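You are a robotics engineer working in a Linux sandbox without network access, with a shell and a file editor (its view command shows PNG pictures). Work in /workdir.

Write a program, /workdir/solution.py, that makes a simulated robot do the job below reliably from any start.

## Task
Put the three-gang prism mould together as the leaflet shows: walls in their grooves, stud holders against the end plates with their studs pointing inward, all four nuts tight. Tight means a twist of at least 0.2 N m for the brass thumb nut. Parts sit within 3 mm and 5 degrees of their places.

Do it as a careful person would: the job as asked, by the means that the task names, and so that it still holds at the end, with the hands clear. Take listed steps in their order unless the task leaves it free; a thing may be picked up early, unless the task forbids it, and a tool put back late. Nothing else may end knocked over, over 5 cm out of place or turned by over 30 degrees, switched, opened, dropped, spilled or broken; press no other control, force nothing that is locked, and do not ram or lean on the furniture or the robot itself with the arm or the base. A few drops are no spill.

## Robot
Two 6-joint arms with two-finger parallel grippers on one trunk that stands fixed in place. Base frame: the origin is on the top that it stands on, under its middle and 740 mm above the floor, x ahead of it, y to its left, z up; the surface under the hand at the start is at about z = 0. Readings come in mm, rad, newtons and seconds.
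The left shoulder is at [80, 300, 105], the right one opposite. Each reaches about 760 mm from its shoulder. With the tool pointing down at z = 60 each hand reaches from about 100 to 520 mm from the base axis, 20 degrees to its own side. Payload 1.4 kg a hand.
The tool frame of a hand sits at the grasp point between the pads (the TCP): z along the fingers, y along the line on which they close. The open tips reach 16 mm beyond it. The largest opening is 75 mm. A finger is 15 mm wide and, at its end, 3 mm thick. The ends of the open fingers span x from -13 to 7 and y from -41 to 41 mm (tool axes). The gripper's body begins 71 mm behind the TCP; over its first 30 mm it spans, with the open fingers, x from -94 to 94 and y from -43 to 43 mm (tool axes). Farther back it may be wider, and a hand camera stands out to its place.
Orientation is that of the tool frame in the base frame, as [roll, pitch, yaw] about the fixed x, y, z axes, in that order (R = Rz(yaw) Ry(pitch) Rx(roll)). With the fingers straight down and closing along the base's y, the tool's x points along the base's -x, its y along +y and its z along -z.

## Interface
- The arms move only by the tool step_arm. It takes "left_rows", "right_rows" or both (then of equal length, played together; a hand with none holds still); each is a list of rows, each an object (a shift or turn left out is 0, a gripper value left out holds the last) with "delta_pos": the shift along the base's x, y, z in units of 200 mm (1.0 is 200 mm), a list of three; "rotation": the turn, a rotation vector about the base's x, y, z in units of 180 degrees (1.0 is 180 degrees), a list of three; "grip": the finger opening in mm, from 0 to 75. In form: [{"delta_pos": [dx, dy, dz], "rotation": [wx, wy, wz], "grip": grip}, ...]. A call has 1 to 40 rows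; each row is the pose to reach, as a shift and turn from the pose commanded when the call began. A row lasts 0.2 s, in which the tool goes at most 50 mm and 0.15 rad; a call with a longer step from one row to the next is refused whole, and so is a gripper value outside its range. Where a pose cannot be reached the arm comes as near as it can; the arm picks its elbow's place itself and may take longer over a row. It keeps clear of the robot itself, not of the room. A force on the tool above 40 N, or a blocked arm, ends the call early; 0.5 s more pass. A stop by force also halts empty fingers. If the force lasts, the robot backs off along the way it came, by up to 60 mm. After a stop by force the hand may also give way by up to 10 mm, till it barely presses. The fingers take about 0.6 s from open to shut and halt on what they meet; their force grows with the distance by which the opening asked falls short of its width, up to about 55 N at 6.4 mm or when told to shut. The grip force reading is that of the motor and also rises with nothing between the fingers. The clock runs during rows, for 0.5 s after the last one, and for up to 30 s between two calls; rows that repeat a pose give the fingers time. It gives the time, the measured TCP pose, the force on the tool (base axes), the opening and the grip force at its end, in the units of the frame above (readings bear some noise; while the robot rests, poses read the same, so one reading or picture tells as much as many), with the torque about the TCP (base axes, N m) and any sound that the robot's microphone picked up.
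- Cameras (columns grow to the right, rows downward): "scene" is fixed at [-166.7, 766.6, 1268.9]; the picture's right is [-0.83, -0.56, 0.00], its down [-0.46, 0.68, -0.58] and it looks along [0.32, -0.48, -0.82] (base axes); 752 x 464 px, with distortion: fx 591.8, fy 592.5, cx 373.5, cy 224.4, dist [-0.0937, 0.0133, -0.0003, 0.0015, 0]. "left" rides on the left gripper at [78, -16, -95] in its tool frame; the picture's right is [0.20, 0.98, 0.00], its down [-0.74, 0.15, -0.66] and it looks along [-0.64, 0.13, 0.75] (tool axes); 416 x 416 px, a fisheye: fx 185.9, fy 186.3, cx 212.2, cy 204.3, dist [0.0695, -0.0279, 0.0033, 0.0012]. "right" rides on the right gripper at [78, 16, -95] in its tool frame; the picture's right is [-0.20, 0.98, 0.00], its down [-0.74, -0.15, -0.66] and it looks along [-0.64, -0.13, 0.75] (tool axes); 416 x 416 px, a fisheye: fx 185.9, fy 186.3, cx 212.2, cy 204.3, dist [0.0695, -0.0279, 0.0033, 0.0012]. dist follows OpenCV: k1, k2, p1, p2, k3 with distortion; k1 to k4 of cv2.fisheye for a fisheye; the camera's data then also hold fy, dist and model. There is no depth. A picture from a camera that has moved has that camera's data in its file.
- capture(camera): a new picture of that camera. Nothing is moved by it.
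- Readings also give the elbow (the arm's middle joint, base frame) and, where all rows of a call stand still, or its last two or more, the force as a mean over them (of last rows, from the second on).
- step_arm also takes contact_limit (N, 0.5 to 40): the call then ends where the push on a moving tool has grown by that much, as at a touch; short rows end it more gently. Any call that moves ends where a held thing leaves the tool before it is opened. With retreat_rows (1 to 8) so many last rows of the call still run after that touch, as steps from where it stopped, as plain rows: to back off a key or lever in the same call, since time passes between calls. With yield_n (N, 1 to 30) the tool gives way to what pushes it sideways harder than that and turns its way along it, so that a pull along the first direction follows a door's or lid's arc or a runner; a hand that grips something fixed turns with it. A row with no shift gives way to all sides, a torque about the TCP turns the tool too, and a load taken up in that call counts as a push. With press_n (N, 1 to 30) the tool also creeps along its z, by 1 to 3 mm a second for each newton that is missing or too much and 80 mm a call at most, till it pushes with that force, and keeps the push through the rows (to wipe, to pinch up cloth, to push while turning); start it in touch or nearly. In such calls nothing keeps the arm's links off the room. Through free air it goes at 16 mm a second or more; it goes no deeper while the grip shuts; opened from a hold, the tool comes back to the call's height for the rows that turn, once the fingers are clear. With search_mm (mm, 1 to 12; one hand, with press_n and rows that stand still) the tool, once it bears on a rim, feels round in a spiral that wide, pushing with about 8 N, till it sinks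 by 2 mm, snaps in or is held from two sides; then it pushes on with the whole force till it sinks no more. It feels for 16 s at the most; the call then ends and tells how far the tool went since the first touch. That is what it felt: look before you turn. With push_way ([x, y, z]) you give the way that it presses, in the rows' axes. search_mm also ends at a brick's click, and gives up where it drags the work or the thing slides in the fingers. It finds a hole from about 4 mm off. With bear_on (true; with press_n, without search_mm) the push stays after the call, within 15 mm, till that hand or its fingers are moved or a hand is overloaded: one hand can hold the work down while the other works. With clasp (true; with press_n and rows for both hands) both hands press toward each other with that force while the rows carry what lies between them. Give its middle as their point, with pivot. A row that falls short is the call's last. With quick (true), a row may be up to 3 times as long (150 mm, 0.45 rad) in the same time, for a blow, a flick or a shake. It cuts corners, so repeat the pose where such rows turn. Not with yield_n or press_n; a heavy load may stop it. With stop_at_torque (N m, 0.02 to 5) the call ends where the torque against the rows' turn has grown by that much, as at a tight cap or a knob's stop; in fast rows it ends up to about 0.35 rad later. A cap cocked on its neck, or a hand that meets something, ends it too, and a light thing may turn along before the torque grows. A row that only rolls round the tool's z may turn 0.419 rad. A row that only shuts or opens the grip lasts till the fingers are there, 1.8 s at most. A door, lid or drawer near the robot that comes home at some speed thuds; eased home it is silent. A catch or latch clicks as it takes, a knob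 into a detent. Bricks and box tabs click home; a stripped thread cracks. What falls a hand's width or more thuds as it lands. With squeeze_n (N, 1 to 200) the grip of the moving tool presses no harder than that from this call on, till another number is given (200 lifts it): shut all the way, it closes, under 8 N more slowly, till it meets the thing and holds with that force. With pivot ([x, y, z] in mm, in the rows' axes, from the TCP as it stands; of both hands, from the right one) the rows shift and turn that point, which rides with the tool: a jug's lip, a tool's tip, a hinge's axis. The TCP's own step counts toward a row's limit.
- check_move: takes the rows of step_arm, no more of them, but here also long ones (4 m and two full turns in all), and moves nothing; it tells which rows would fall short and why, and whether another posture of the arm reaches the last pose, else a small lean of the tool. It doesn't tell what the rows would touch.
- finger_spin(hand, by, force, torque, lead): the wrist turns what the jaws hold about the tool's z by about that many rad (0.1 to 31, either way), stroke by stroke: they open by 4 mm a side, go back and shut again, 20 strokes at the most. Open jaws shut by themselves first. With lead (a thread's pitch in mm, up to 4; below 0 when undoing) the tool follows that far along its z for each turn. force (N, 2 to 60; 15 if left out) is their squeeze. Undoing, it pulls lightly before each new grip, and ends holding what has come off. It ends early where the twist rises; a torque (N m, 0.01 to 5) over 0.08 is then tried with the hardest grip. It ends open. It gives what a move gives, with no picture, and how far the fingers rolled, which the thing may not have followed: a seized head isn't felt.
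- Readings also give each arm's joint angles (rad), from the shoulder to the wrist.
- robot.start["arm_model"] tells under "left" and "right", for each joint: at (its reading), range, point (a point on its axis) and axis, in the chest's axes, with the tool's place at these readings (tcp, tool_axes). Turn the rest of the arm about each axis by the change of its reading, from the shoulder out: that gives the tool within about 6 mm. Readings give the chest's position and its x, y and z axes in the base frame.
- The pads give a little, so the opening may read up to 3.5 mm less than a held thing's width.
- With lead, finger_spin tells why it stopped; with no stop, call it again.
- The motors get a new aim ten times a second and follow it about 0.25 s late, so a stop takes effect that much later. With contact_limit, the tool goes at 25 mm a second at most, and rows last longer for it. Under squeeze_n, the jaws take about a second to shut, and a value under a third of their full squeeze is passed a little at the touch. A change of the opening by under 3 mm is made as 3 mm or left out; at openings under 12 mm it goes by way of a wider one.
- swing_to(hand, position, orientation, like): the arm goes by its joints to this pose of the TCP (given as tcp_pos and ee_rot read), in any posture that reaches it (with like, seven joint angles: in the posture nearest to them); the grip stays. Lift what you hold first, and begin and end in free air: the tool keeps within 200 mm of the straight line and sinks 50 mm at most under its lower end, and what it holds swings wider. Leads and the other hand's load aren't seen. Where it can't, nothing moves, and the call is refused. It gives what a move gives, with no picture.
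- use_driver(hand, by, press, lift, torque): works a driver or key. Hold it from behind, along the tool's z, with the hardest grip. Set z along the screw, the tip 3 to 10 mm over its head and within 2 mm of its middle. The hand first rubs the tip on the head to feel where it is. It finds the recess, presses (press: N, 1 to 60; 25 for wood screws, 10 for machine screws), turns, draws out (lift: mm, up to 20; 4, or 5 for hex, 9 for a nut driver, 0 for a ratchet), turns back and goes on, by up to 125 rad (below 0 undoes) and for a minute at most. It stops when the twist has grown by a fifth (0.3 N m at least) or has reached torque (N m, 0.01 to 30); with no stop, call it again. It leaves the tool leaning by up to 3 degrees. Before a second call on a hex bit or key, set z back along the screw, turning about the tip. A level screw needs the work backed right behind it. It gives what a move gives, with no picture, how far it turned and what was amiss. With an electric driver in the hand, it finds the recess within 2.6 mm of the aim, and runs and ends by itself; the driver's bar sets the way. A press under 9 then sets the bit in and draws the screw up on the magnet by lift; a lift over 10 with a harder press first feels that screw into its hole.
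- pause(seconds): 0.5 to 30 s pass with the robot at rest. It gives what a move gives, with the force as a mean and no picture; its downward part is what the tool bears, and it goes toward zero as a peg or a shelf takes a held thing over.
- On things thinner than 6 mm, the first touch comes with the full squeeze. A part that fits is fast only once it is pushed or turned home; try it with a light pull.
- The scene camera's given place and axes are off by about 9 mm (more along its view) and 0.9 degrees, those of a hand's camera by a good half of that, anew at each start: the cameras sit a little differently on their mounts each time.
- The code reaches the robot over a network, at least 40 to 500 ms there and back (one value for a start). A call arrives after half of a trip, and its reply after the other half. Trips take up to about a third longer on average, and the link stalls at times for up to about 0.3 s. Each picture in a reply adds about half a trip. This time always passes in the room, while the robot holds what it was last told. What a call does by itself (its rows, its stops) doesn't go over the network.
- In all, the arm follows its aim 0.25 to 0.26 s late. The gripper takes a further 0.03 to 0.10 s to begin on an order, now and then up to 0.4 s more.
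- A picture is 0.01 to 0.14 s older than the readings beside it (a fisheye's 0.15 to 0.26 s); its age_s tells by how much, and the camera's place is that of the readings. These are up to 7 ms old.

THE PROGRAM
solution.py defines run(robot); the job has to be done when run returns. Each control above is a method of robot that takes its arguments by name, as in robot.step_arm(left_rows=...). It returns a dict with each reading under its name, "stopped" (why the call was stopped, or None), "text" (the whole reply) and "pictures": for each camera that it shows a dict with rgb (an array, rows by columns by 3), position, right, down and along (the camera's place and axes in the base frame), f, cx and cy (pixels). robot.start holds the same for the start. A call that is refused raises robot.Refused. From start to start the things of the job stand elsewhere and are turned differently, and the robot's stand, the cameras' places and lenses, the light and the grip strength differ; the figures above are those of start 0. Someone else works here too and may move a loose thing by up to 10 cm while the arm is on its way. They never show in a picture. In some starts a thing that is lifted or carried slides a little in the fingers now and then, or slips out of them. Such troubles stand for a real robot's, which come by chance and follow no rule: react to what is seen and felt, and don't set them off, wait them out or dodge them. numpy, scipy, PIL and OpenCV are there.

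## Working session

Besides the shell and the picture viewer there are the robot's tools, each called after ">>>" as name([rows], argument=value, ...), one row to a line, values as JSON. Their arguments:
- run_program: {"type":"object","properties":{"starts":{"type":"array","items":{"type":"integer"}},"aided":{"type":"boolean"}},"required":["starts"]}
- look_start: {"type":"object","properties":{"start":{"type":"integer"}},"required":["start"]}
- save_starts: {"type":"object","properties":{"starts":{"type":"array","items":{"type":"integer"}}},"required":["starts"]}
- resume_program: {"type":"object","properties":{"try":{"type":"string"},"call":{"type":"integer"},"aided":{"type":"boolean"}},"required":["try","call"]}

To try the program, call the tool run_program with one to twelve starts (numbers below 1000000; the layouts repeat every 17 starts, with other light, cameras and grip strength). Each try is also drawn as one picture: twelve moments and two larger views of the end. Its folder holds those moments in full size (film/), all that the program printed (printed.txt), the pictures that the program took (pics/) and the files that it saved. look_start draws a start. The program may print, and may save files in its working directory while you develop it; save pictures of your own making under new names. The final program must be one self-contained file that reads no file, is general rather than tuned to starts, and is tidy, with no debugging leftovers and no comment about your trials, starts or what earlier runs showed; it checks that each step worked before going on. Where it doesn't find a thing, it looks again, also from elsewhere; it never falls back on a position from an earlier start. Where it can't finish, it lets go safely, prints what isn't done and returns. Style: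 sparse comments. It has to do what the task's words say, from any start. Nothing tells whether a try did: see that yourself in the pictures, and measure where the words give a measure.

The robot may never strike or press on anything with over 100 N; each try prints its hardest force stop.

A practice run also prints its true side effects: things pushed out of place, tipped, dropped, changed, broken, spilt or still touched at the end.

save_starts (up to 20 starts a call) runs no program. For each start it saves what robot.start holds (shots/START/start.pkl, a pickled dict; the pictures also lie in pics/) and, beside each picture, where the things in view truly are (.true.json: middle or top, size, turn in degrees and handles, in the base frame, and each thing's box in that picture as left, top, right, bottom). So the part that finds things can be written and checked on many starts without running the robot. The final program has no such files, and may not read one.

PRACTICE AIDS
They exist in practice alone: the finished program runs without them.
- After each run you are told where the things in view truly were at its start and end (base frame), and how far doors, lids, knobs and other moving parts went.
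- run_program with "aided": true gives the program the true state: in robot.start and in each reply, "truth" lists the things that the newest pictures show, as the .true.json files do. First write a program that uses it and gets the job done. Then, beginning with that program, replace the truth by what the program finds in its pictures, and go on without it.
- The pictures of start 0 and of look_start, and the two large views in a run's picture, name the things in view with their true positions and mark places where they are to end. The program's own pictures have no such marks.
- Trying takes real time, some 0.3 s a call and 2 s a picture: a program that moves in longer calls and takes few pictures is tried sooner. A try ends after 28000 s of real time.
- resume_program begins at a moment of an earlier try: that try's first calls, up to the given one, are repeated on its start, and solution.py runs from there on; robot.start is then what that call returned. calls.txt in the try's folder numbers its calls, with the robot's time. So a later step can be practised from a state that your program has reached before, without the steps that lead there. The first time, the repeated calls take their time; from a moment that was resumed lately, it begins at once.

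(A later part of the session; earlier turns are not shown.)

View /workdir/tmp/scenes0.png

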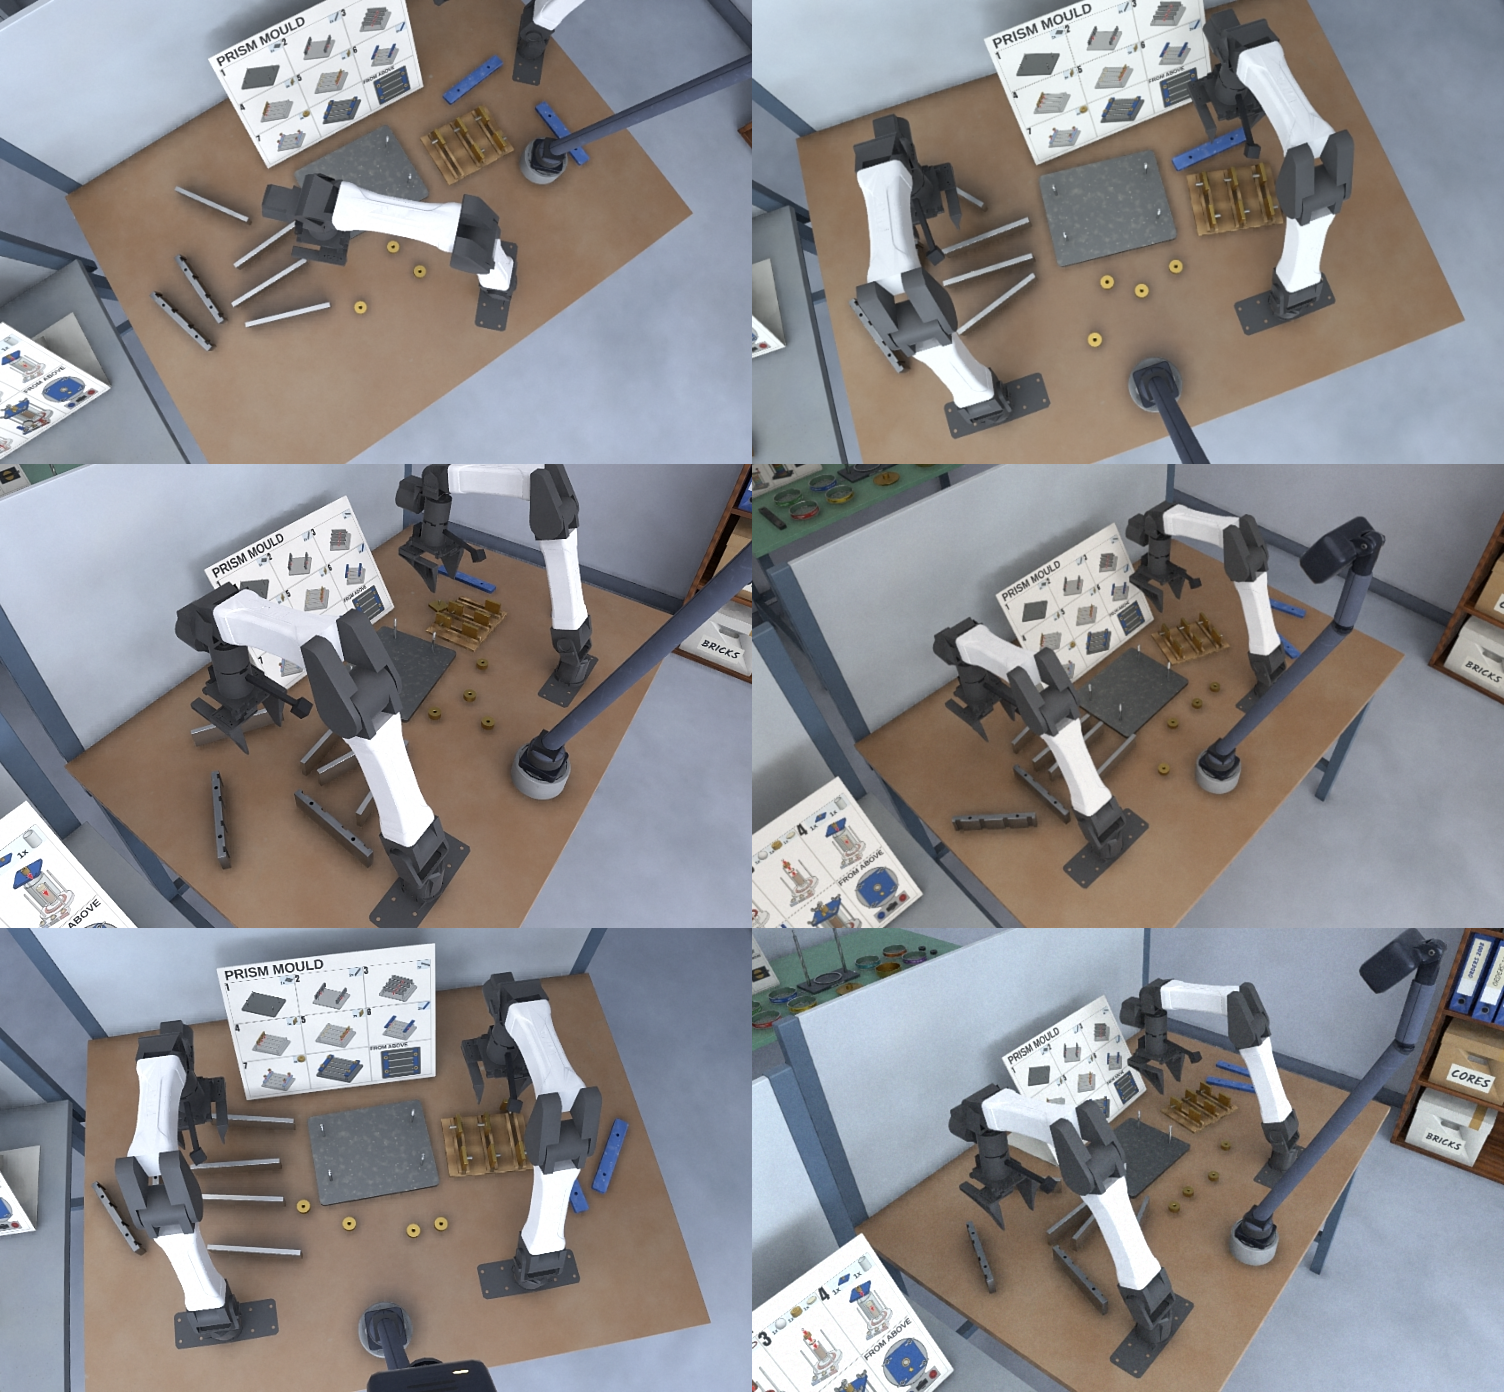

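View /workdir/tmp/scenes1.png

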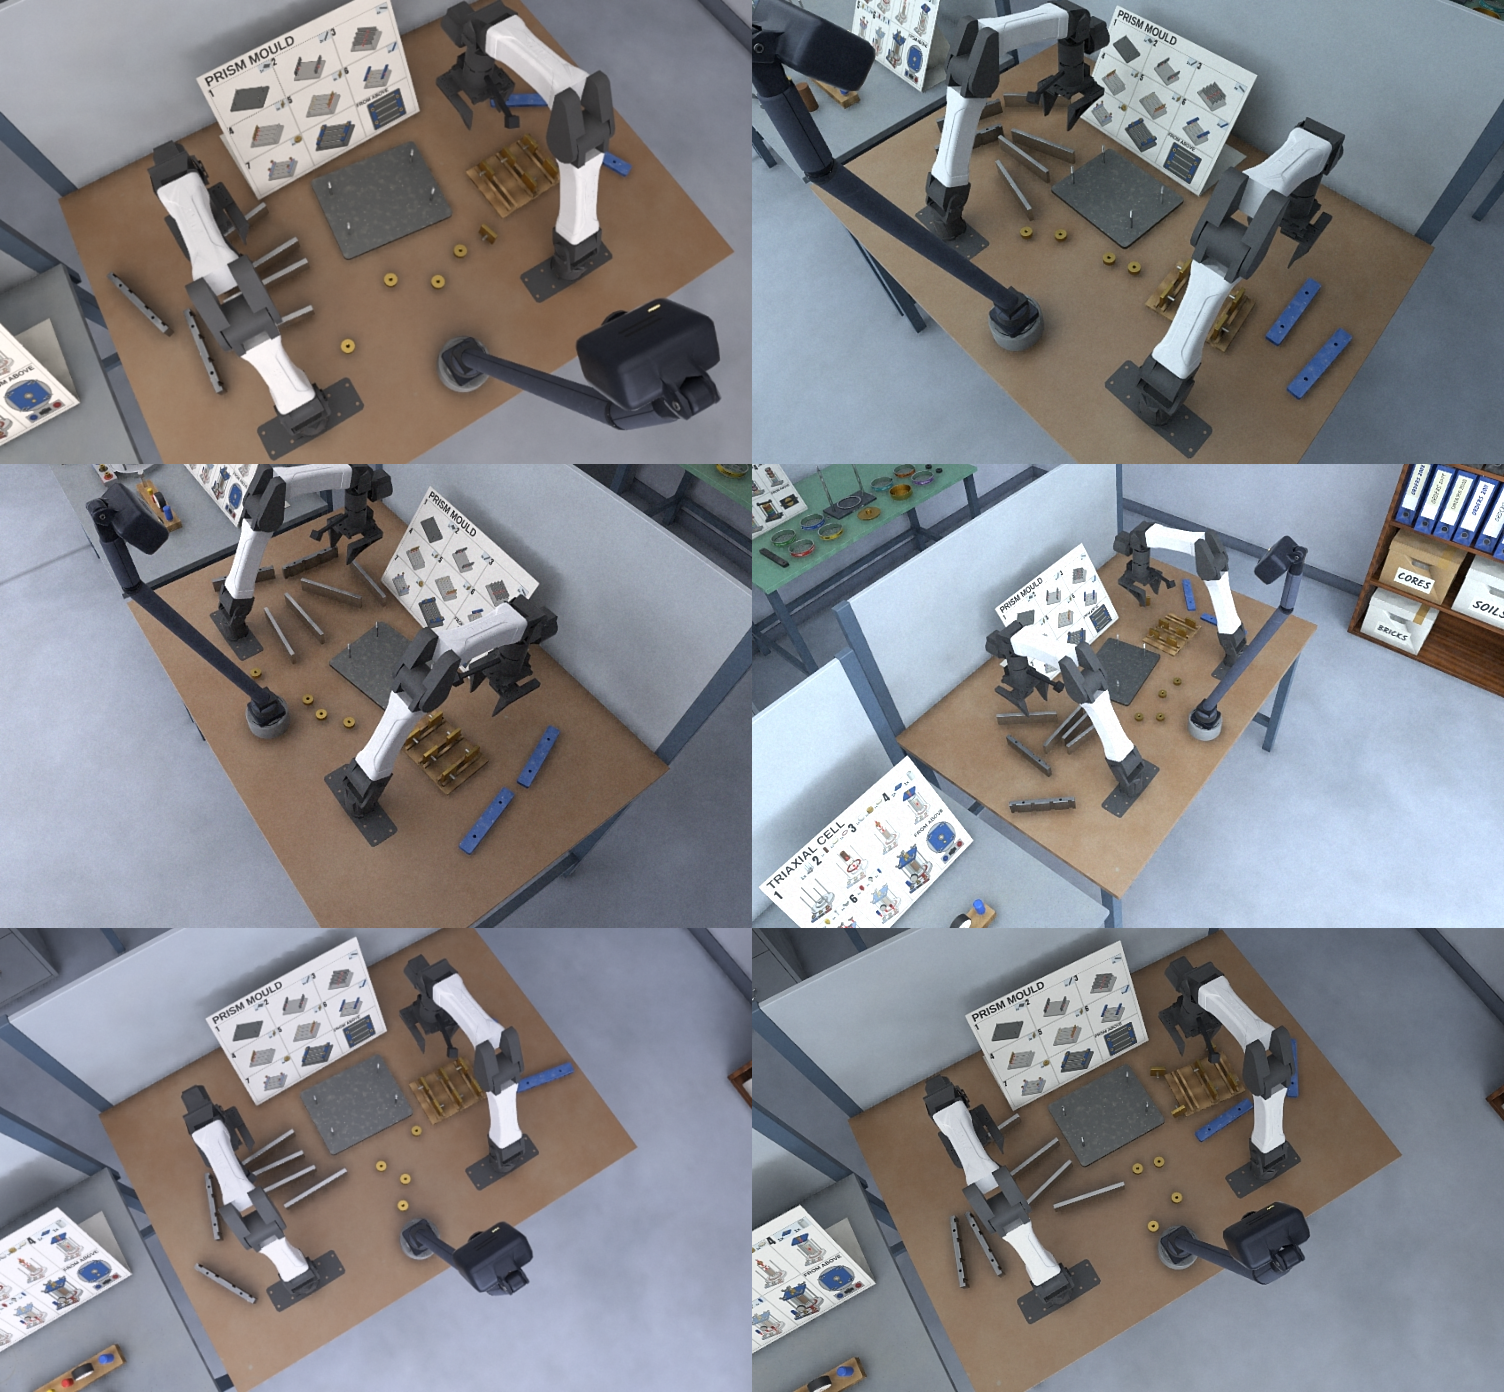

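View /workdir/tmp/scenes2.png

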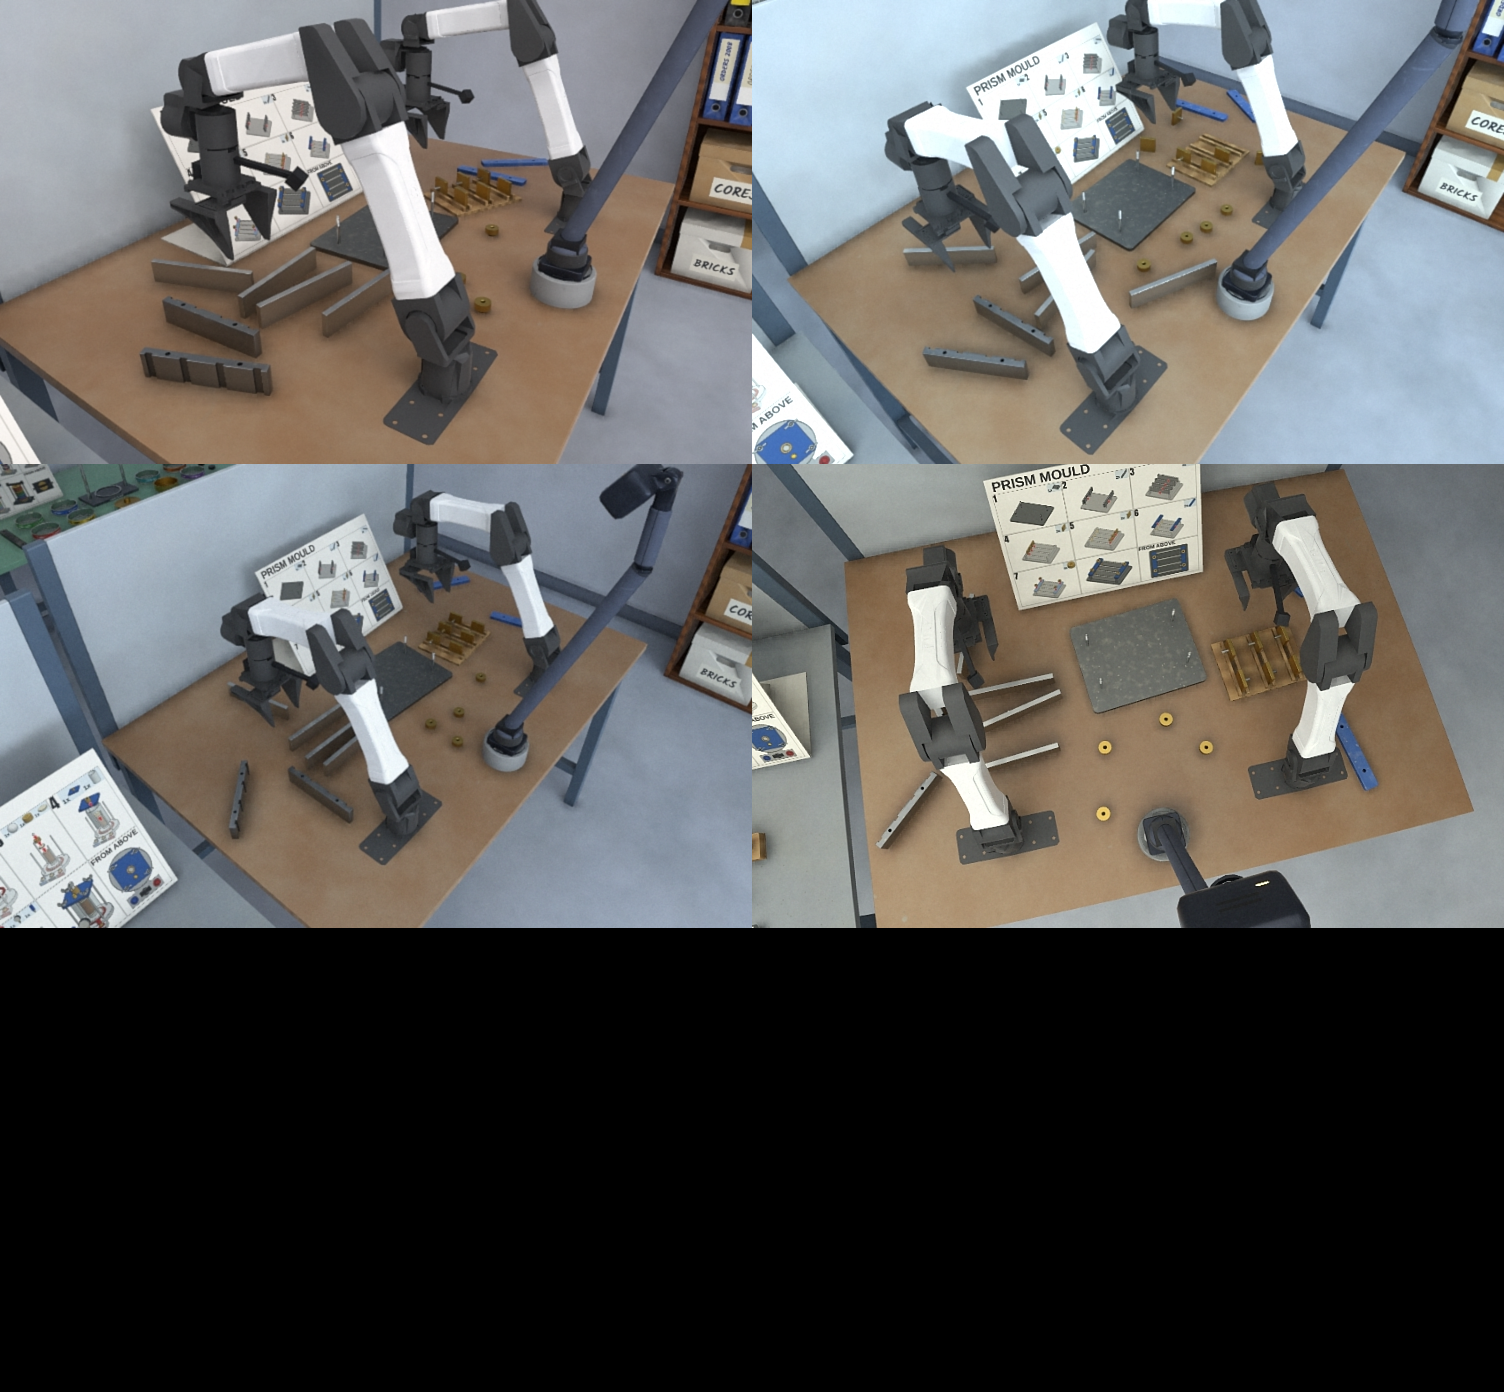

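>>> look_start(start=12)

```text
t: 0.0
left_tcp_pos: [397.8, 295.2, 125.6]
left_ee_rot: [-3.135, -0.012, -3.14]
left_contact_force: [0.2, -0.6, -0.1]
left_torque: [0.0, -0.02, 0.01]
left_gripper_width: 75.0
left_grasp_force: 0.0
left_joint angles: [0.009, 0.445, 0.0, 1.279, 1.429, 1.564, 0.01]
left_elbow: [193.8, 299.0, 343.1]
right_tcp_pos: [398.7, -295.4, 127.5]
right_ee_rot: [3.133, -0.021, 3.142]
right_contact_force: [0.8, 0.1, 0.4]
right_torque: [-0.01, 0.03, 0.03]
right_gripper_width: 75.0
right_grasp_force: 0.1
right_joint angles: [0.009, 0.459, 0.0, 1.251, 1.452, 1.562, 0.009]
right_elbow: [196.9, -298.9, 342.2]
chest position: [0.1, 0.1, 104.9]
chest axes: [[1.0, 0.0, 0.0], [0.0, 1.0, 0.0], [0.0, 0.0, 1.0]]
pictures: runs/002_start12/pics/000_scene.png, runs/002_start12/pics/000_right.png, runs/002_start12/pics/000_left.png
```

View /workdir/runs/002_start12/pics/000_scene.png

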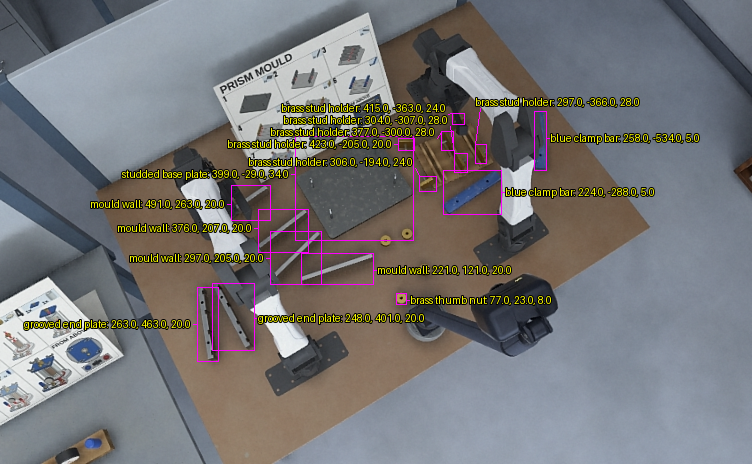

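```bash
cd /workdir; python3 -c "
from PIL import Image
im=Image.open('shots/5/pics/000_scene.png').crop((205,5,450,190)).resize((245*5,185*5),Image.LANCZOS); im.save('tmp/a.png')
W=Image.new('RGB',(416*4,416*2))
for i,s in enumerate([3,5,7,10,12,14,1,2]):
    W.paste(Image.open(f'shots/{s}/pics/000_right.png').rotate(180),((i%4)*416,(i//4)*416))
W.save('tmp/b.png')
"; grep -h "holder" shots/{3,5,7,10,12,14}/pics/000_scene.true.json | python3 -c "
import sys,json
txt=sys.stdin.read()
for l in txt.replace('}{\"time','}\n{\"time').splitlines():
    for t in json.loads(l)['things']:
        if 'holder' in t['name'] and t['centre'][2]!=28: print(t)
"
```

```text
{'name': 'brass stud holder', 'centre': [435.0, -348.0, 12.0], 'size': [23.0, 39.0, 39.0], 'yaw': 160.0, 'tilt': 90, 'foot_top_z': [0.0, 23.0], 'box': [428, 135, 448, 149]}
{'name': 'brass stud holder', 'centre': [410.0, -345.0, 20.0], 'size': [23.0, 39.0, 39.0], 'yaw': 162.0, 'tilt': 0, 'foot_top_z': [0.0, 39.0], 'box': [499, 171, 512, 185]}
{'name': 'brass stud holder', 'centre': [197.0, -184.0, 20.0], 'size': [23.0, 39.0, 39.0], 'yaw': 104.0, 'tilt': 0, 'foot_top_z': [0.0, 39.0], 'box': [478, 224, 498, 245]}
{'name': 'brass stud holder', 'centre': [477.0, -378.0, 20.0], 'size': [23.0, 39.0, 39.0], 'yaw': -44.0, 'tilt': 0, 'foot_top_z': [0.0, 39.0], 'box': [387, 132, 398, 143]}
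{'name': 'brass stud holder', 'centre': [306.0, -194.0, 24.0], 'size': [23.0, 39.0, 39.0], 'yaw': -5.0, 'tilt': 16, 'foot_top_z': [0.0, 48.0], 'box': [419, 176, 436, 191]}
{'name': 'brass stud holder', 'centre': [423.0, -205.0, 20.0], 'size': [23.0, 39.0, 39.0], 'yaw': 149.0, 'tilt': 0, 'foot_top_z': [0.0, 39.0], 'box': [398, 138, 414, 150]}
{'name': 'brass stud holder', 'centre': [415.0, -363.0, 24.0], 'size': [23.0, 39.0, 39.0], 'yaw': 87.0, 'tilt': 16, 'foot_top_z': [0.0, 48.0], 'box': [452, 113, 464, 124]}
{'name': 'brass stud holder', 'centre': [167.0, -400.0, 20.0], 'size': [23.0, 39.0, 39.0], 'yaw': 130.0, 'tilt': 0, 'foot_top_z': [0.0, 39.0], 'box': [502, 150, 512, 165]}
{'name': 'brass stud holder', 'centre': [435.0, -285.0, 20.0], 'size': [23.0, 39.0, 39.0], 'yaw': -64.0, 'tilt': 0, 'foot_top_z': [0.0, 39.0], 'box': [388, 136, 404, 153]}
{'name': 'brass stud holder', 'centre': [444.0, -437.0, 20.0], 'size': [23.0, 39.0, 39.0], 'yaw': -179.0, 'tilt': 0, 'foot_top_z': [0.0, 39.0], 'box': [419, 107, 431, 126]}
```

View /workdir/tmp/a.png

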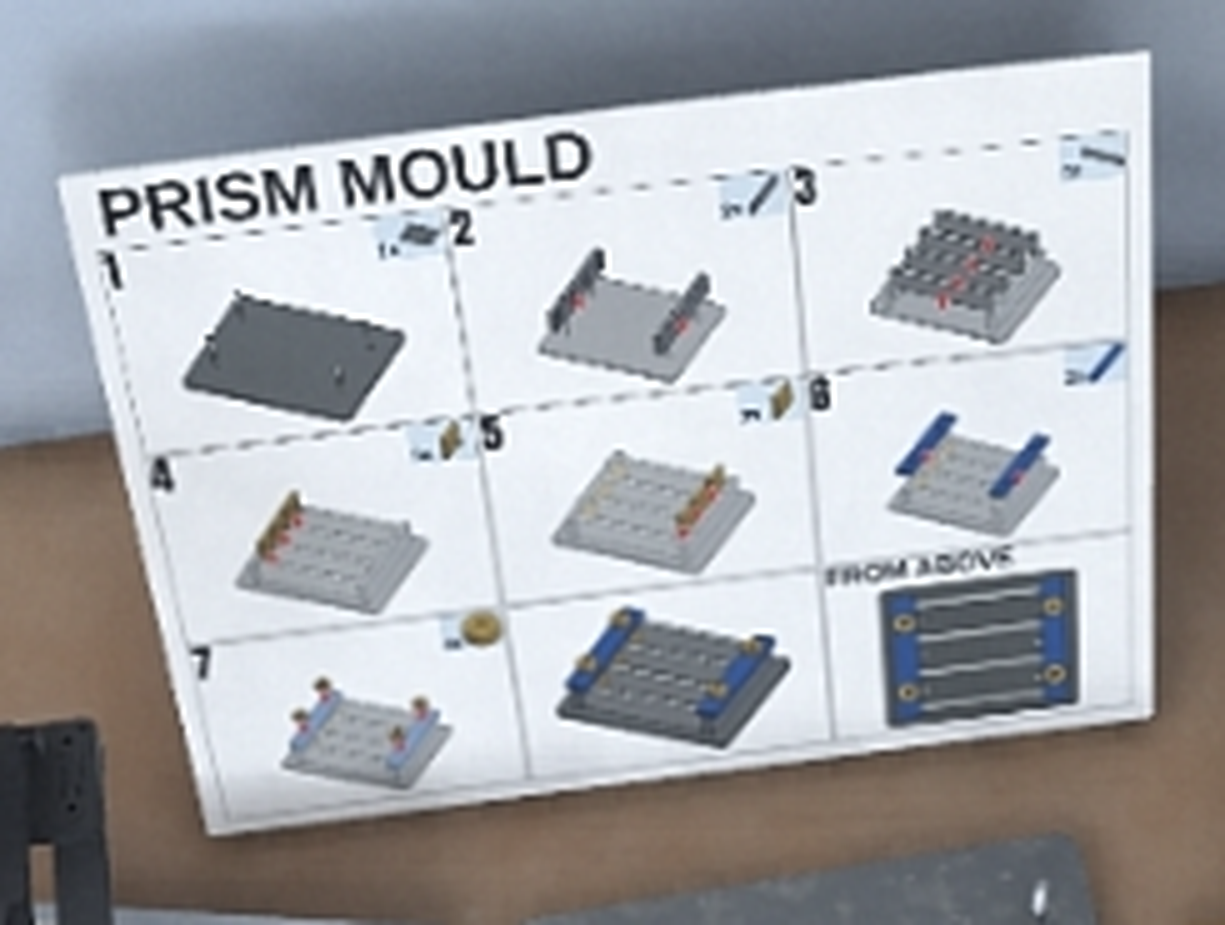

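View /workdir/tmp/b.png

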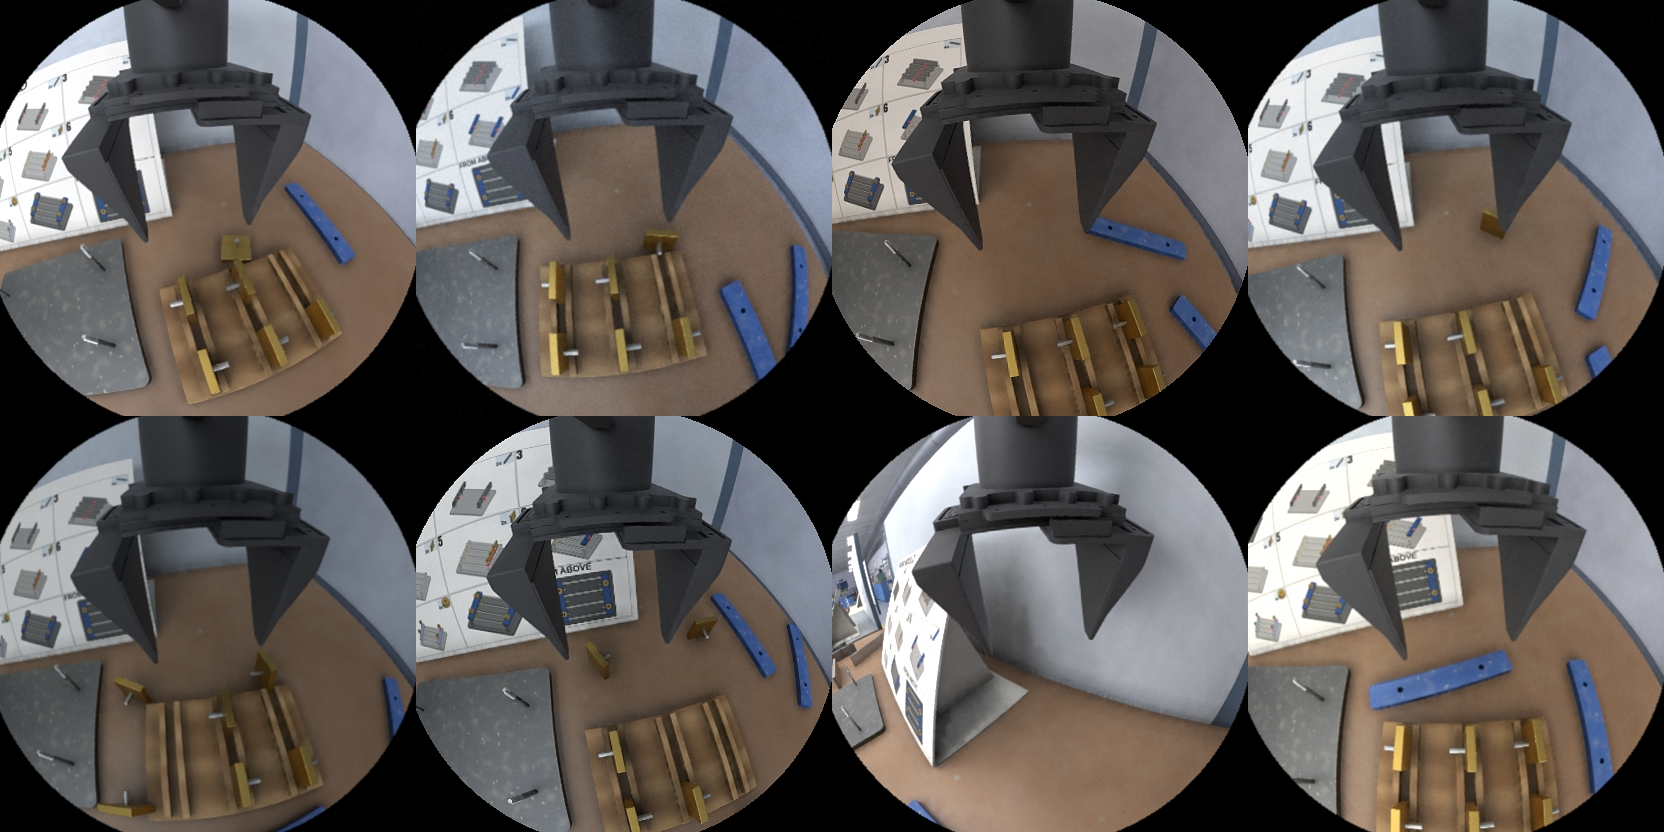

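```bash
cd /workdir; cat > solution.py <<'EOF'
import numpy as np, pickle, os, time
from scipy.spatial.transform import Rotation as Rot

DOWN = np.diag([-1.0, 1.0, -1.0])
LOG = []
def Rz(a): return Rot.from_euler('z', a, degrees=True).as_matrix()
def Ry(a): return Rot.from_euler('y', a, degrees=True).as_matrix()

class Arm:
    def __init__(s, robot, name):
        s.r, s.n = robot, name
        s.p = np.array(robot.start[name+'_tcp_pos'], float)
        s.R = Rot.from_euler('xyz', robot.start[name+'_ee_rot']).as_matrix()
    def go(s, p, R, grip=None, **kw):
        p = np.array(p, float)
        d = p - s.p; w = Rot.from_matrix(R @ s.R.T).as_rotvec()
        n = int(max(1, np.ceil(np.linalg.norm(d)/30), np.ceil(np.linalg.norm(w)/0.12)))
        rows = [dict(delta_pos=list(d*(i+1)/n/200), rotation=list(w*(i+1)/n/np.pi)) for i in range(n)]
        if grip is not None:
            for r in rows: r['grip'] = grip
        t = time.time()
        o = s.r.step_arm(**{s.n+'_rows': rows}, **kw)
        s.p, s.R = p, R
        Rm = Rot.from_euler('xyz', o[s.n+'_ee_rot']).as_matrix()
        print(s.n, 'cmd', p.round(1), 'err', (np.array(o[s.n+'_tcp_pos'])-p).round(1), np.degrees(Rot.from_matrix(Rm@R.T).as_rotvec()).round(2), o['stopped'], list(o.get('pictures', {})), round(time.time()-t, 2), o['t'], o[s.n+'_contact_force'])
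        LOG.append(('go', s.n, p, R, o))
        return o
    def cap(s, cam=None):
        t = time.time()
        o = s.r.capture(camera=cam or s.n)
        LOG.append(('cap', cam or s.n, s.p, s.R, o))
        print('cap', round(time.time()-t, 2), o.get('t'))
        return o

def run(robot):
    print(os.getcwd(), os.listdir('.'), os.cpu_count(), [a for a in dir(robot) if not a.startswith('_')])
    print(robot.start.keys())
    print(robot.start.get('truth'))
    L, R = Arm(robot, 'left'), Arm(robot, 'right')
    o = L.go([330, 300, 160], DOWN); print(o['text']); print(o.keys())
    o = L.cap(); print(o['text']); print(o.keys())
    L.go([260, 380, 110], DOWN); L.cap()
    L.go([250, 380, 70], Rz(-90)@DOWN); L.cap()
    L.go([250, 380, 70], Rz(0)@DOWN); L.cap()
    L.go([450, 440, 70], Rz(20)@DOWN); L.cap()
    L.go([450, 440, 70], Rz(-20)@DOWN); L.cap()
    L.go([300, 300, 160], Rz(0)@DOWN); L.cap()
    R.go([300, -290, 130], DOWN); R.cap()
    R.go([300, -280, 80], DOWN); R.cap()
    R.go([300, -280, 80], Rz(80)@DOWN); R.cap()
    R.go([390, -400, 50], Rz(0)@DOWN); R.cap()
    R.go([380, -140, 120], Rz(0)@DOWN); R.cap()
    R.go([380, -130, 95], Rz(0)@DOWN); R.cap()
    R.go([380, -130, 95], Rz(80)@DOWN); R.cap()
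    R.go([230, -30, 100], Rz(45)@DOWN); R.cap()
    R.go([230, -30, 45], Rz(45)@DOWN); R.cap()
    R.go([230, -30, 45], Rz(45)@DOWN, grip=0); R.cap()
    R.go([300, -280, 160], Rz(0)@DOWN); R.cap()
    R.cap('scene')
    pickle.dump(LOG, open('log.pkl', 'wb'))
EOF
```

```text
(no output)
```

>>> run_program(starts=[0], aided=true)

```text
start 0: the program ran to its end; ended at 41 s after 37 calls; force stops 0; side effects: none; picture: runs/003_start0/film.png
truly, at the start (base frame, mm): studded base plate middle [385.0, -34.0, 34.0], turned -96.0 degrees; grooved end plate middle [460.0, 462.0, 20.0], turned 65.0 degrees; grooved end plate middle [245.0, 380.0, 20.0], turned -90.0 degrees; mould wall middle [199.0, 246.0, 20.0], turned -115.0 degrees; mould wall middle [278.0, 263.0, 20.0], turned -80.0 degrees; mould wall middle [338.0, 222.0, 20.0], turned -91.0 degrees; mould wall middle [442.0, 245.0, 20.0], turned 120.0 degrees; brass stud holder middle [244.0, -222.0, 28.0], turned -93.0 degrees; brass stud holder middle [241.0, -282.0, 28.0], turned -93.0 degrees; brass stud holder middle [238.0, -342.0, 28.0], turned -93.0 degrees; brass stud holder middle [316.0, -211.0, 28.0], turned 87.0 degrees; brass stud holder middle [313.0, -271.0, 28.0], turned 87.0 degrees; brass stud holder middle [310.0, -331.0, 28.0], turned 87.0 degrees; blue clamp bar middle [388.0, -407.0, 5.0], turned -91.0 degrees; blue clamp bar middle [295.0, -561.0, 5.0], turned 117.0 degrees; brass thumb nut middle [138.0, 49.0, 8.0], turned 83.0 degrees
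truly, at the end (base frame, mm): studded base plate middle [385.0, -34.0, 34.0], turned -96.0 degrees; grooved end plate middle [460.0, 462.0, 20.0], turned 65.0 degrees; grooved end plate middle [245.0, 380.0, 20.0], turned -90.0 degrees; mould wall middle [199.0, 246.0, 20.0], turned -115.0 degrees; mould wall middle [278.0, 263.0, 20.0], turned -80.0 degrees; mould wall middle [338.0, 222.0, 20.0], turned -91.0 degrees; mould wall middle [442.0, 245.0, 20.0], turned 120.0 degrees; brass stud holder middle [244.0, -222.0, 28.0], turned -93.0 degrees; brass stud holder middle [241.0, -282.0, 28.0], turned -93.0 degrees; brass stud holder middle [238.0, -342.0, 28.0], turned -93.0 degrees; brass stud holder middle [316.0, -211.0, 28.0], turned 87.0 degrees; brass stud holder middle [313.0, -271.0, 28.0], turned 87.0 degrees; brass stud holder middle [310.0, -331.0, 28.0], turned 87.0 degrees; blue clamp bar middle [388.0, -407.0, 5.0], turned -91.0 degrees; blue clamp bar middle [295.0, -561.0, 5.0], turned 117.0 degrees; brass thumb nut middle [138.0, 49.0, 8.0], turned 83.0 degrees
'text', 't', 'left_tcp_pos', 'left_ee_rot', 'left_contact_force', 'left_torque', 'left_gripper_width', 'left_grasp_force', 'left_joint angles', 'left_elbow', 'right_tcp_pos', 'right_ee_rot', 'right_contact_force', 'right_torque', 'right_gripper_width', 'right_grasp_force', 'right_joint angles', 'right_elbow', "left joints allow a turn about the tool's z of", 'chest position', 'chest axes', 'truth', 'pictures'])
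cap 0.54 None
taken
dict_keys(['stopped', 'text', 'taken', 'truth', 'pictures'])
left cmd [260. 380. 110.] err [ 0.9 -1.9  0.1] [-0.21  0.52  0.03] None [] 0.75 2.9 [2.7, -0.4, 0.4]
cap 0.62 None
left cmd [250. 380.  70.] err [ 0.2 -0.3  0.8] [-0.12  0.38  0.3 ] None [] 2.0 6.5 [2.6, 0.9, 1.6]
cap 1.11 None
left cmd [250. 380.  70.] err [-3.2 -2.9 -0.7] [-0.09  0.52 -1.01] None [] 2.14 10.2 [1.0, -1.2, 0.5]
cap 0.6 None
left cmd [450. 440.  70.] err [ 0.9 -1.4  3.2] [ 0.28 -0.51 -0.71] None [] 1.18 12.5 [-9.1, -4.2, -2.8]
cap 0.86 None
left cmd [450. 440.  70.] err [-1.5  1.8 -5.8] [-0.28  1.01  0.72] None [] 1.19 14.5 [8.8, 3.7, 1.5]
cap 0.65 None
left cmd [300. 300. 160.] err [ 4.4  2.  -1.6] [-0.21 -0.17 -0.09] None [] 1.37 16.9 [1.4, 0.2, 0.2]
cap 0.64 None
right cmd [ 300. -290.  130.] err [ 0.7 -1.   0.4] [0.09 0.69 0.26] None [] 0.96 18.6 [3.9, -1.5, 1.4]
cap 1.05 None
right cmd [ 300. -280.   80.] err [1.1 0.1 4. ] [ 0.21 -0.4   0.32] None [] 0.66 19.9 [0.8, -1.5, 1.8]
cap 0.59 None
right cmd [ 300. -280.   80.] err [ 1.  -1.  -0.3] [ 0.02  0.09 -0.67] None [] 1.87 23.1 [2.7, 2.0, 2.2]
cap 0.7 None
right cmd [ 390. -400.   50.] err [-1.2  0.8  0.5] [-0.2  -0.52  0.66] None [] 1.88 26.3 [-5.3, 2.2, -1.7]
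cap 1.03 None
right cmd [ 380. -140.  120.] err [-2.1 -1.2  1.4] [ 0.61 -0.29  0.21] None [] 1.58 28.9 [-7.5, -3.7, -3.4]
cap 0.68 None
right cmd [ 380. -130.   95.] err [ 0.1 -0.9  5.9] [ 0.78 -0.69  0.21] None [] 0.64 30.0 [4.0, 0.4, 0.8]
cap 0.64 None
right cmd [ 380. -130.   95.] err [ 0.9 -1.8 -3.9] [-0.36  0.92 -0.79] None [] 1.81 33.2 [4.8, 2.6, 1.0]
cap 0.86 None
right cmd [230. -30. 100.] err [ 2.1 -0.2 -3.1] [-0.3   0.59  0.12] None [] 1.23 35.5 [1.7, 1.9, 0.2]
cap 0.66 None
right cmd [230. -30.  45.] err [2.3 1.3 5.8] [ 1.   -0.3   0.07] None [] 0.68 36.7 [-0.5, -0.1, 1.2]
cap 0.55 None
right cmd [230. -30.  45.] err [1.9 1.  3.6] [ 0.67 -0.14  0.13] None [] 0.77 38.1 [1.2, -0.4, 0.9]
cap 0.52 None
right cmd [ 300. -280.  160.] err [-0.1  0.5 -0.3] [-0.26 -0.52  0.03] None [] 1.66 40.9 [-2.4, 0.2, -1.7]
cap 0.58 None
cap 0.77 None
```

```bash
cd /workdir; ls -R runs/003_start0 | head -80; head -c 3500 runs/003_start0/printed.txt; echo; sed -n 4,40p runs/003_start0/printed.txt | cut -c1-250; cat runs/003_start0/calls.txt | head; ls
```

```text
runs/003_start0:
calls.txt
film
film.png
log.pkl
pics
printed.txt
solution.py

runs/003_start0/film:
00_0s.png
01_7s.png
02_7s.png
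03_12s.png
04_19s.png
05_26s.png
06_26s.png
07_33s.png
08_38s.png
09_41s.png
10_41s.png
11_41s.png

runs/003_start0/pics:
000_left.json
000_left.png
000_right.json
000_right.png
000_scene.json
000_scene.png
002_left.json
002_left.png
004_left.json
004_left.png
007_left.json
007_left.png
009_left.json
009_left.png
012_left.json
012_left.png
014_left.json
014_left.png
016_left.json
016_left.png
019_right.json
019_right.png
021_right.json
021_right.png
023_right.json
023_right.png
026_right.json
026_right.png
028_right.json
028_right.png
030_right.json
030_right.png
033_right.json
033_right.png
035_right.json
035_right.png
037_right.json
037_right.png
039_right.json
039_right.png
042_right.json
042_right.png
043_scene.json
043_scene.png
/workdir/runs/003_start0 ['.link', 'solution.py', 'printed.txt', 'pics'] 2 ['Refused', 'start']
dict_keys(['stopped', 'text', 't', 'left_tcp_pos', 'left_ee_rot', 'left_contact_force', 'left_torque', 'left_gripper_width', 'left_grasp_force', 'left_joint angles', 'left_elbow', 'right_tcp_pos', 'right_ee_rot', 'right_contact_force', 'right_torque', 'right_gripper_width', 'right_grasp_force', 'right_joint angles', 'right_elbow', 'chest position', 'chest axes', 'truth', 'pictures', 'arm_model'])
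[{'name': 'studded base plate', 'centre': [385.0, -34.0, 34.0], 'size': [250.0, 200.0, 68.0], 'yaw': -96.0, 'tilt': 0, 'foot_top_z': [0.0, 68.0]}, {'name': 'grooved end plate', 'centre': [460.0, 462.0, 20.0], 'size': [14.0, 176.0, 40.0], 'yaw': 65.0, 'tilt': 0, 'foot_top_z': [0.0, 40.0]}, {'name': 'grooved end plate', 'centre': [245.0, 380.0, 20.0], 'size': [14.0, 176.0, 40.0], 'yaw': -90.0, 'tilt': 0, 'foot_top_z': [0.0, 40.0]}, {'name': 'mould wall', 'centre': [199.0, 246.0, 20.0], 'size': [183.0, 10.0, 40.0], 'yaw': -115.0, 'tilt': 0, 'foot_top_z': [0.0, 40.0]}, {'name': 'mould wall', 'centre': [278.0, 263.0, 20.0], 'size': [183.0, 10.0, 40.0], 'yaw': -80.0, 'tilt': 0, 'foot_top_z': [0.0, 40.0]}, {'name': 'mould wall', 'centre': [338.0, 222.0, 20.0], 'size': [183.0, 10.0, 40.0], 'yaw': -91.0, 'tilt': 0, 'foot_top_z': [0.0, 40.0]}, {'name': 'mould wall', 'centre': [442.0, 245.0, 20.0], 'size': [183.0, 10.0, 40.0], 'yaw': 120.0, 'tilt': 0, 'foot_top_z': [0.0, 40.0]}, {'name': 'brass stud holder', 'centre': [244.0, -222.0, 28.0], 'size': [23.0, 39.0, 39.0], 'yaw': -93.0, 'tilt': 0, 'foot_top_z': [8.0, 47.0]}, {'name': 'brass stud holder', 'centre': [241.0, -282.0, 28.0], 'size': [23.0, 39.0, 39.0], 'yaw': -93.0, 'tilt': 0, 'foot_top_z': [8.0, 47.0]}, {'name': 'brass stud holder', 'centre': [238.0, -342.0, 28.0], 'size': [23.0, 39.0, 39.0], 'yaw': -93.0, 'tilt': 0, 'foot_top_z': [8.0, 47.0]}, {'name': 'brass stud holder', 'centre': [316.0, -211.0, 28.0], 'size': [23.0, 39.0, 39.0], 'yaw': 87.0, 'tilt': 0, 'foot_top_z': [8.0, 47.0]}, {'name': 'brass stud holder', 'centre': [313.0, -271.0, 28.0], 'size': [23.0, 39.0, 39.0], 'yaw': 87.0, 'tilt': 0, 'foot_top_z': [8.0, 47.0]}, {'name': 'brass stud holder', 'centre': [310.0, -331.0, 28.0], 'size': [23.0, 39.0, 39.0], 'yaw': 87.0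, 'tilt': 0, 'foot_top_z': [8.0, 47.0]}, {'name': 'blue clamp bar', 'centre': [388.0, -407.0, 5.0], 'size': [30.0, 176.0, 10.0], 'yaw': -91.0, 'tilt': 0, 'foot_top_z': [0.0, 10.0]}, {'name': 'blue clamp bar', 'centre': [295.0, -561.0, 5.0], 'size': [30.0, 176.0, 10.0], 'yaw': 117.0, 'tilt': 0, 'foot_top_z': [0.0, 10.0]}, {'name': 'brass thumb nut', 'centre': [138.0, 49.0, 8.0], 'size': [26.0, 26.0, 16.0], 'yaw': 83.0, 'tilt': 0, 'foot_top_z': [0.0, 16.0]}]
left cmd [330. 300. 160.] err [ 3.9 -2.7 -0.9] [-0.32 -0.11 -0.03] None [] 0.62 1.2 [1.8, 0.7, -0.1]
t: 1.2
left_tcp_pos: [333.9, 297.3, 159.1]
left_ee_rot: [-3.136, 0.002, 3.141]
left_contact_force: [1.8, 0.7, -0.1]
left_torque: [-0.01, -0.08, 0.02]
left_gripper_width: 75.0
left_grasp_force: 0.0
left_joint angles: [0.005, 0.182, 0.0, 1.491, 1.466, 1.566, 0.005]
left_elbow: [127.9, 299.9, 364.8]
right_tcp_pos: [397.7, -295.1, 119.2]
right_ee_rot: [3.134, -0.03, -3.141]
right_contact_force: [0.0, 0.6, 0.8]
right_torque: [0.0, 0.0, -0.01]
right_gripper_width: 75.0
right_grasp_force: 0.1
right_joint angles: [0.01, 0.459, 0.0, 1.286, 1.426, 1.564, 0.01]
right_elbow: [196.9, -299.0, 341.9]
left joints allow a turn about the tool's z of
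left cmd [330. 300. 160.] err [ 3.9 -2.7 -0.9] [-0.32 -0.11 -0.03] None [] 0.62 1.2 [1.8, 0.7, -0.1]
t: 1.2
left_tcp_pos: [333.9, 297.3, 159.1]
left_ee_rot: [-3.136, 0.002, 3.141]
left_contact_force: [1.8, 0.7, -0.1]
left_torque: [-0.01, -0.08, 0.02]
left_gripper_width: 75.0
left_grasp_force: 0.0
left_joint angles: [0.005, 0.182, 0.0, 1.491, 1.466, 1.566, 0.005]
left_elbow: [127.9, 299.9, 364.8]
right_tcp_pos: [397.7, -295.1, 119.2]
right_ee_rot: [3.134, -0.03, -3.141]
right_contact_force: [0.0, 0.6, 0.8]
right_torque: [0.0, 0.0, -0.01]
right_gripper_width: 75.0
right_grasp_force: 0.1
right_joint angles: [0.01, 0.459, 0.0, 1.286, 1.426, 1.564, 0.01]
right_elbow: [196.9, -299.0, 341.9]
left joints allow a turn about the tool's z of: [2.094, -2.094]
chest position: [0.2, 0.0, 105.1]
chest axes: [[1.0, 0.0, 0.0], [0.0, 1.0, 0.0], [0.0, 0.0, 1.0]]
dict_keys(['stopped', 'text', 't', 'left_tcp_pos', 'left_ee_rot', 'left_contact_force', 'left_torque', 'left_gripper_width', 'left_grasp_force', 'left_joint angles', 'left_elbow', 'right_tcp_pos', 'right_ee_rot', 'right_contact_force', 'right_torque'
cap 0.54 None
taken
dict_keys(['stopped', 'text', 'taken', 'truth', 'pictures'])
left cmd [260. 380. 110.] err [ 0.9 -1.9  0.1] [-0.21  0.52  0.03] None [] 0.75 2.9 [2.7, -0.4, 0.4]
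cap 0.62 None
left cmd [250. 380.  70.] err [ 0.2 -0.3  0.8] [-0.12  0.38  0.3 ] None [] 2.0 6.5 [2.6, 0.9, 1.6]
cap 1.11 None
left cmd [250. 380.  70.] err [-3.2 -2.9 -0.7] [-0.09  0.52 -1.01] None [] 2.14 10.2 [1.0, -1.2, 0.5]
cap 0.6 None
left cmd [450. 440.  70.] err [ 0.9 -1.4  3.2] [ 0.28 -0.51 -0.71] None [] 1.18 12.5 [-9.1, -4.2, -2.8]
cap 0.86 None
left cmd [450. 440.  70.] err [-1.5  1.8 -5.8] [-0.28  1.01  0.72] None [] 1.19 14.5 [8.8, 3.7, 1.5]
cap 0.65 None
left cmd [300. 300. 160.] err [ 4.4  2.  -1.6] [-0.21 -0.17 -0.09] None [] 1.37 16.9 [1.4, 0.2, 0.2]
cap 0.64 None
1 1.2 s step_arm
2 1.3 s capture
3 2.9 s step_arm
4 3.0 s capture
5 6.5 s step_arm
6 6.6 s capture
7 10.2 s step_arm
8 10.3 s capture
9 12.5 s step_arm
10 12.6 s capture
pics
runs
shots
solution.py
start0
tmp
```

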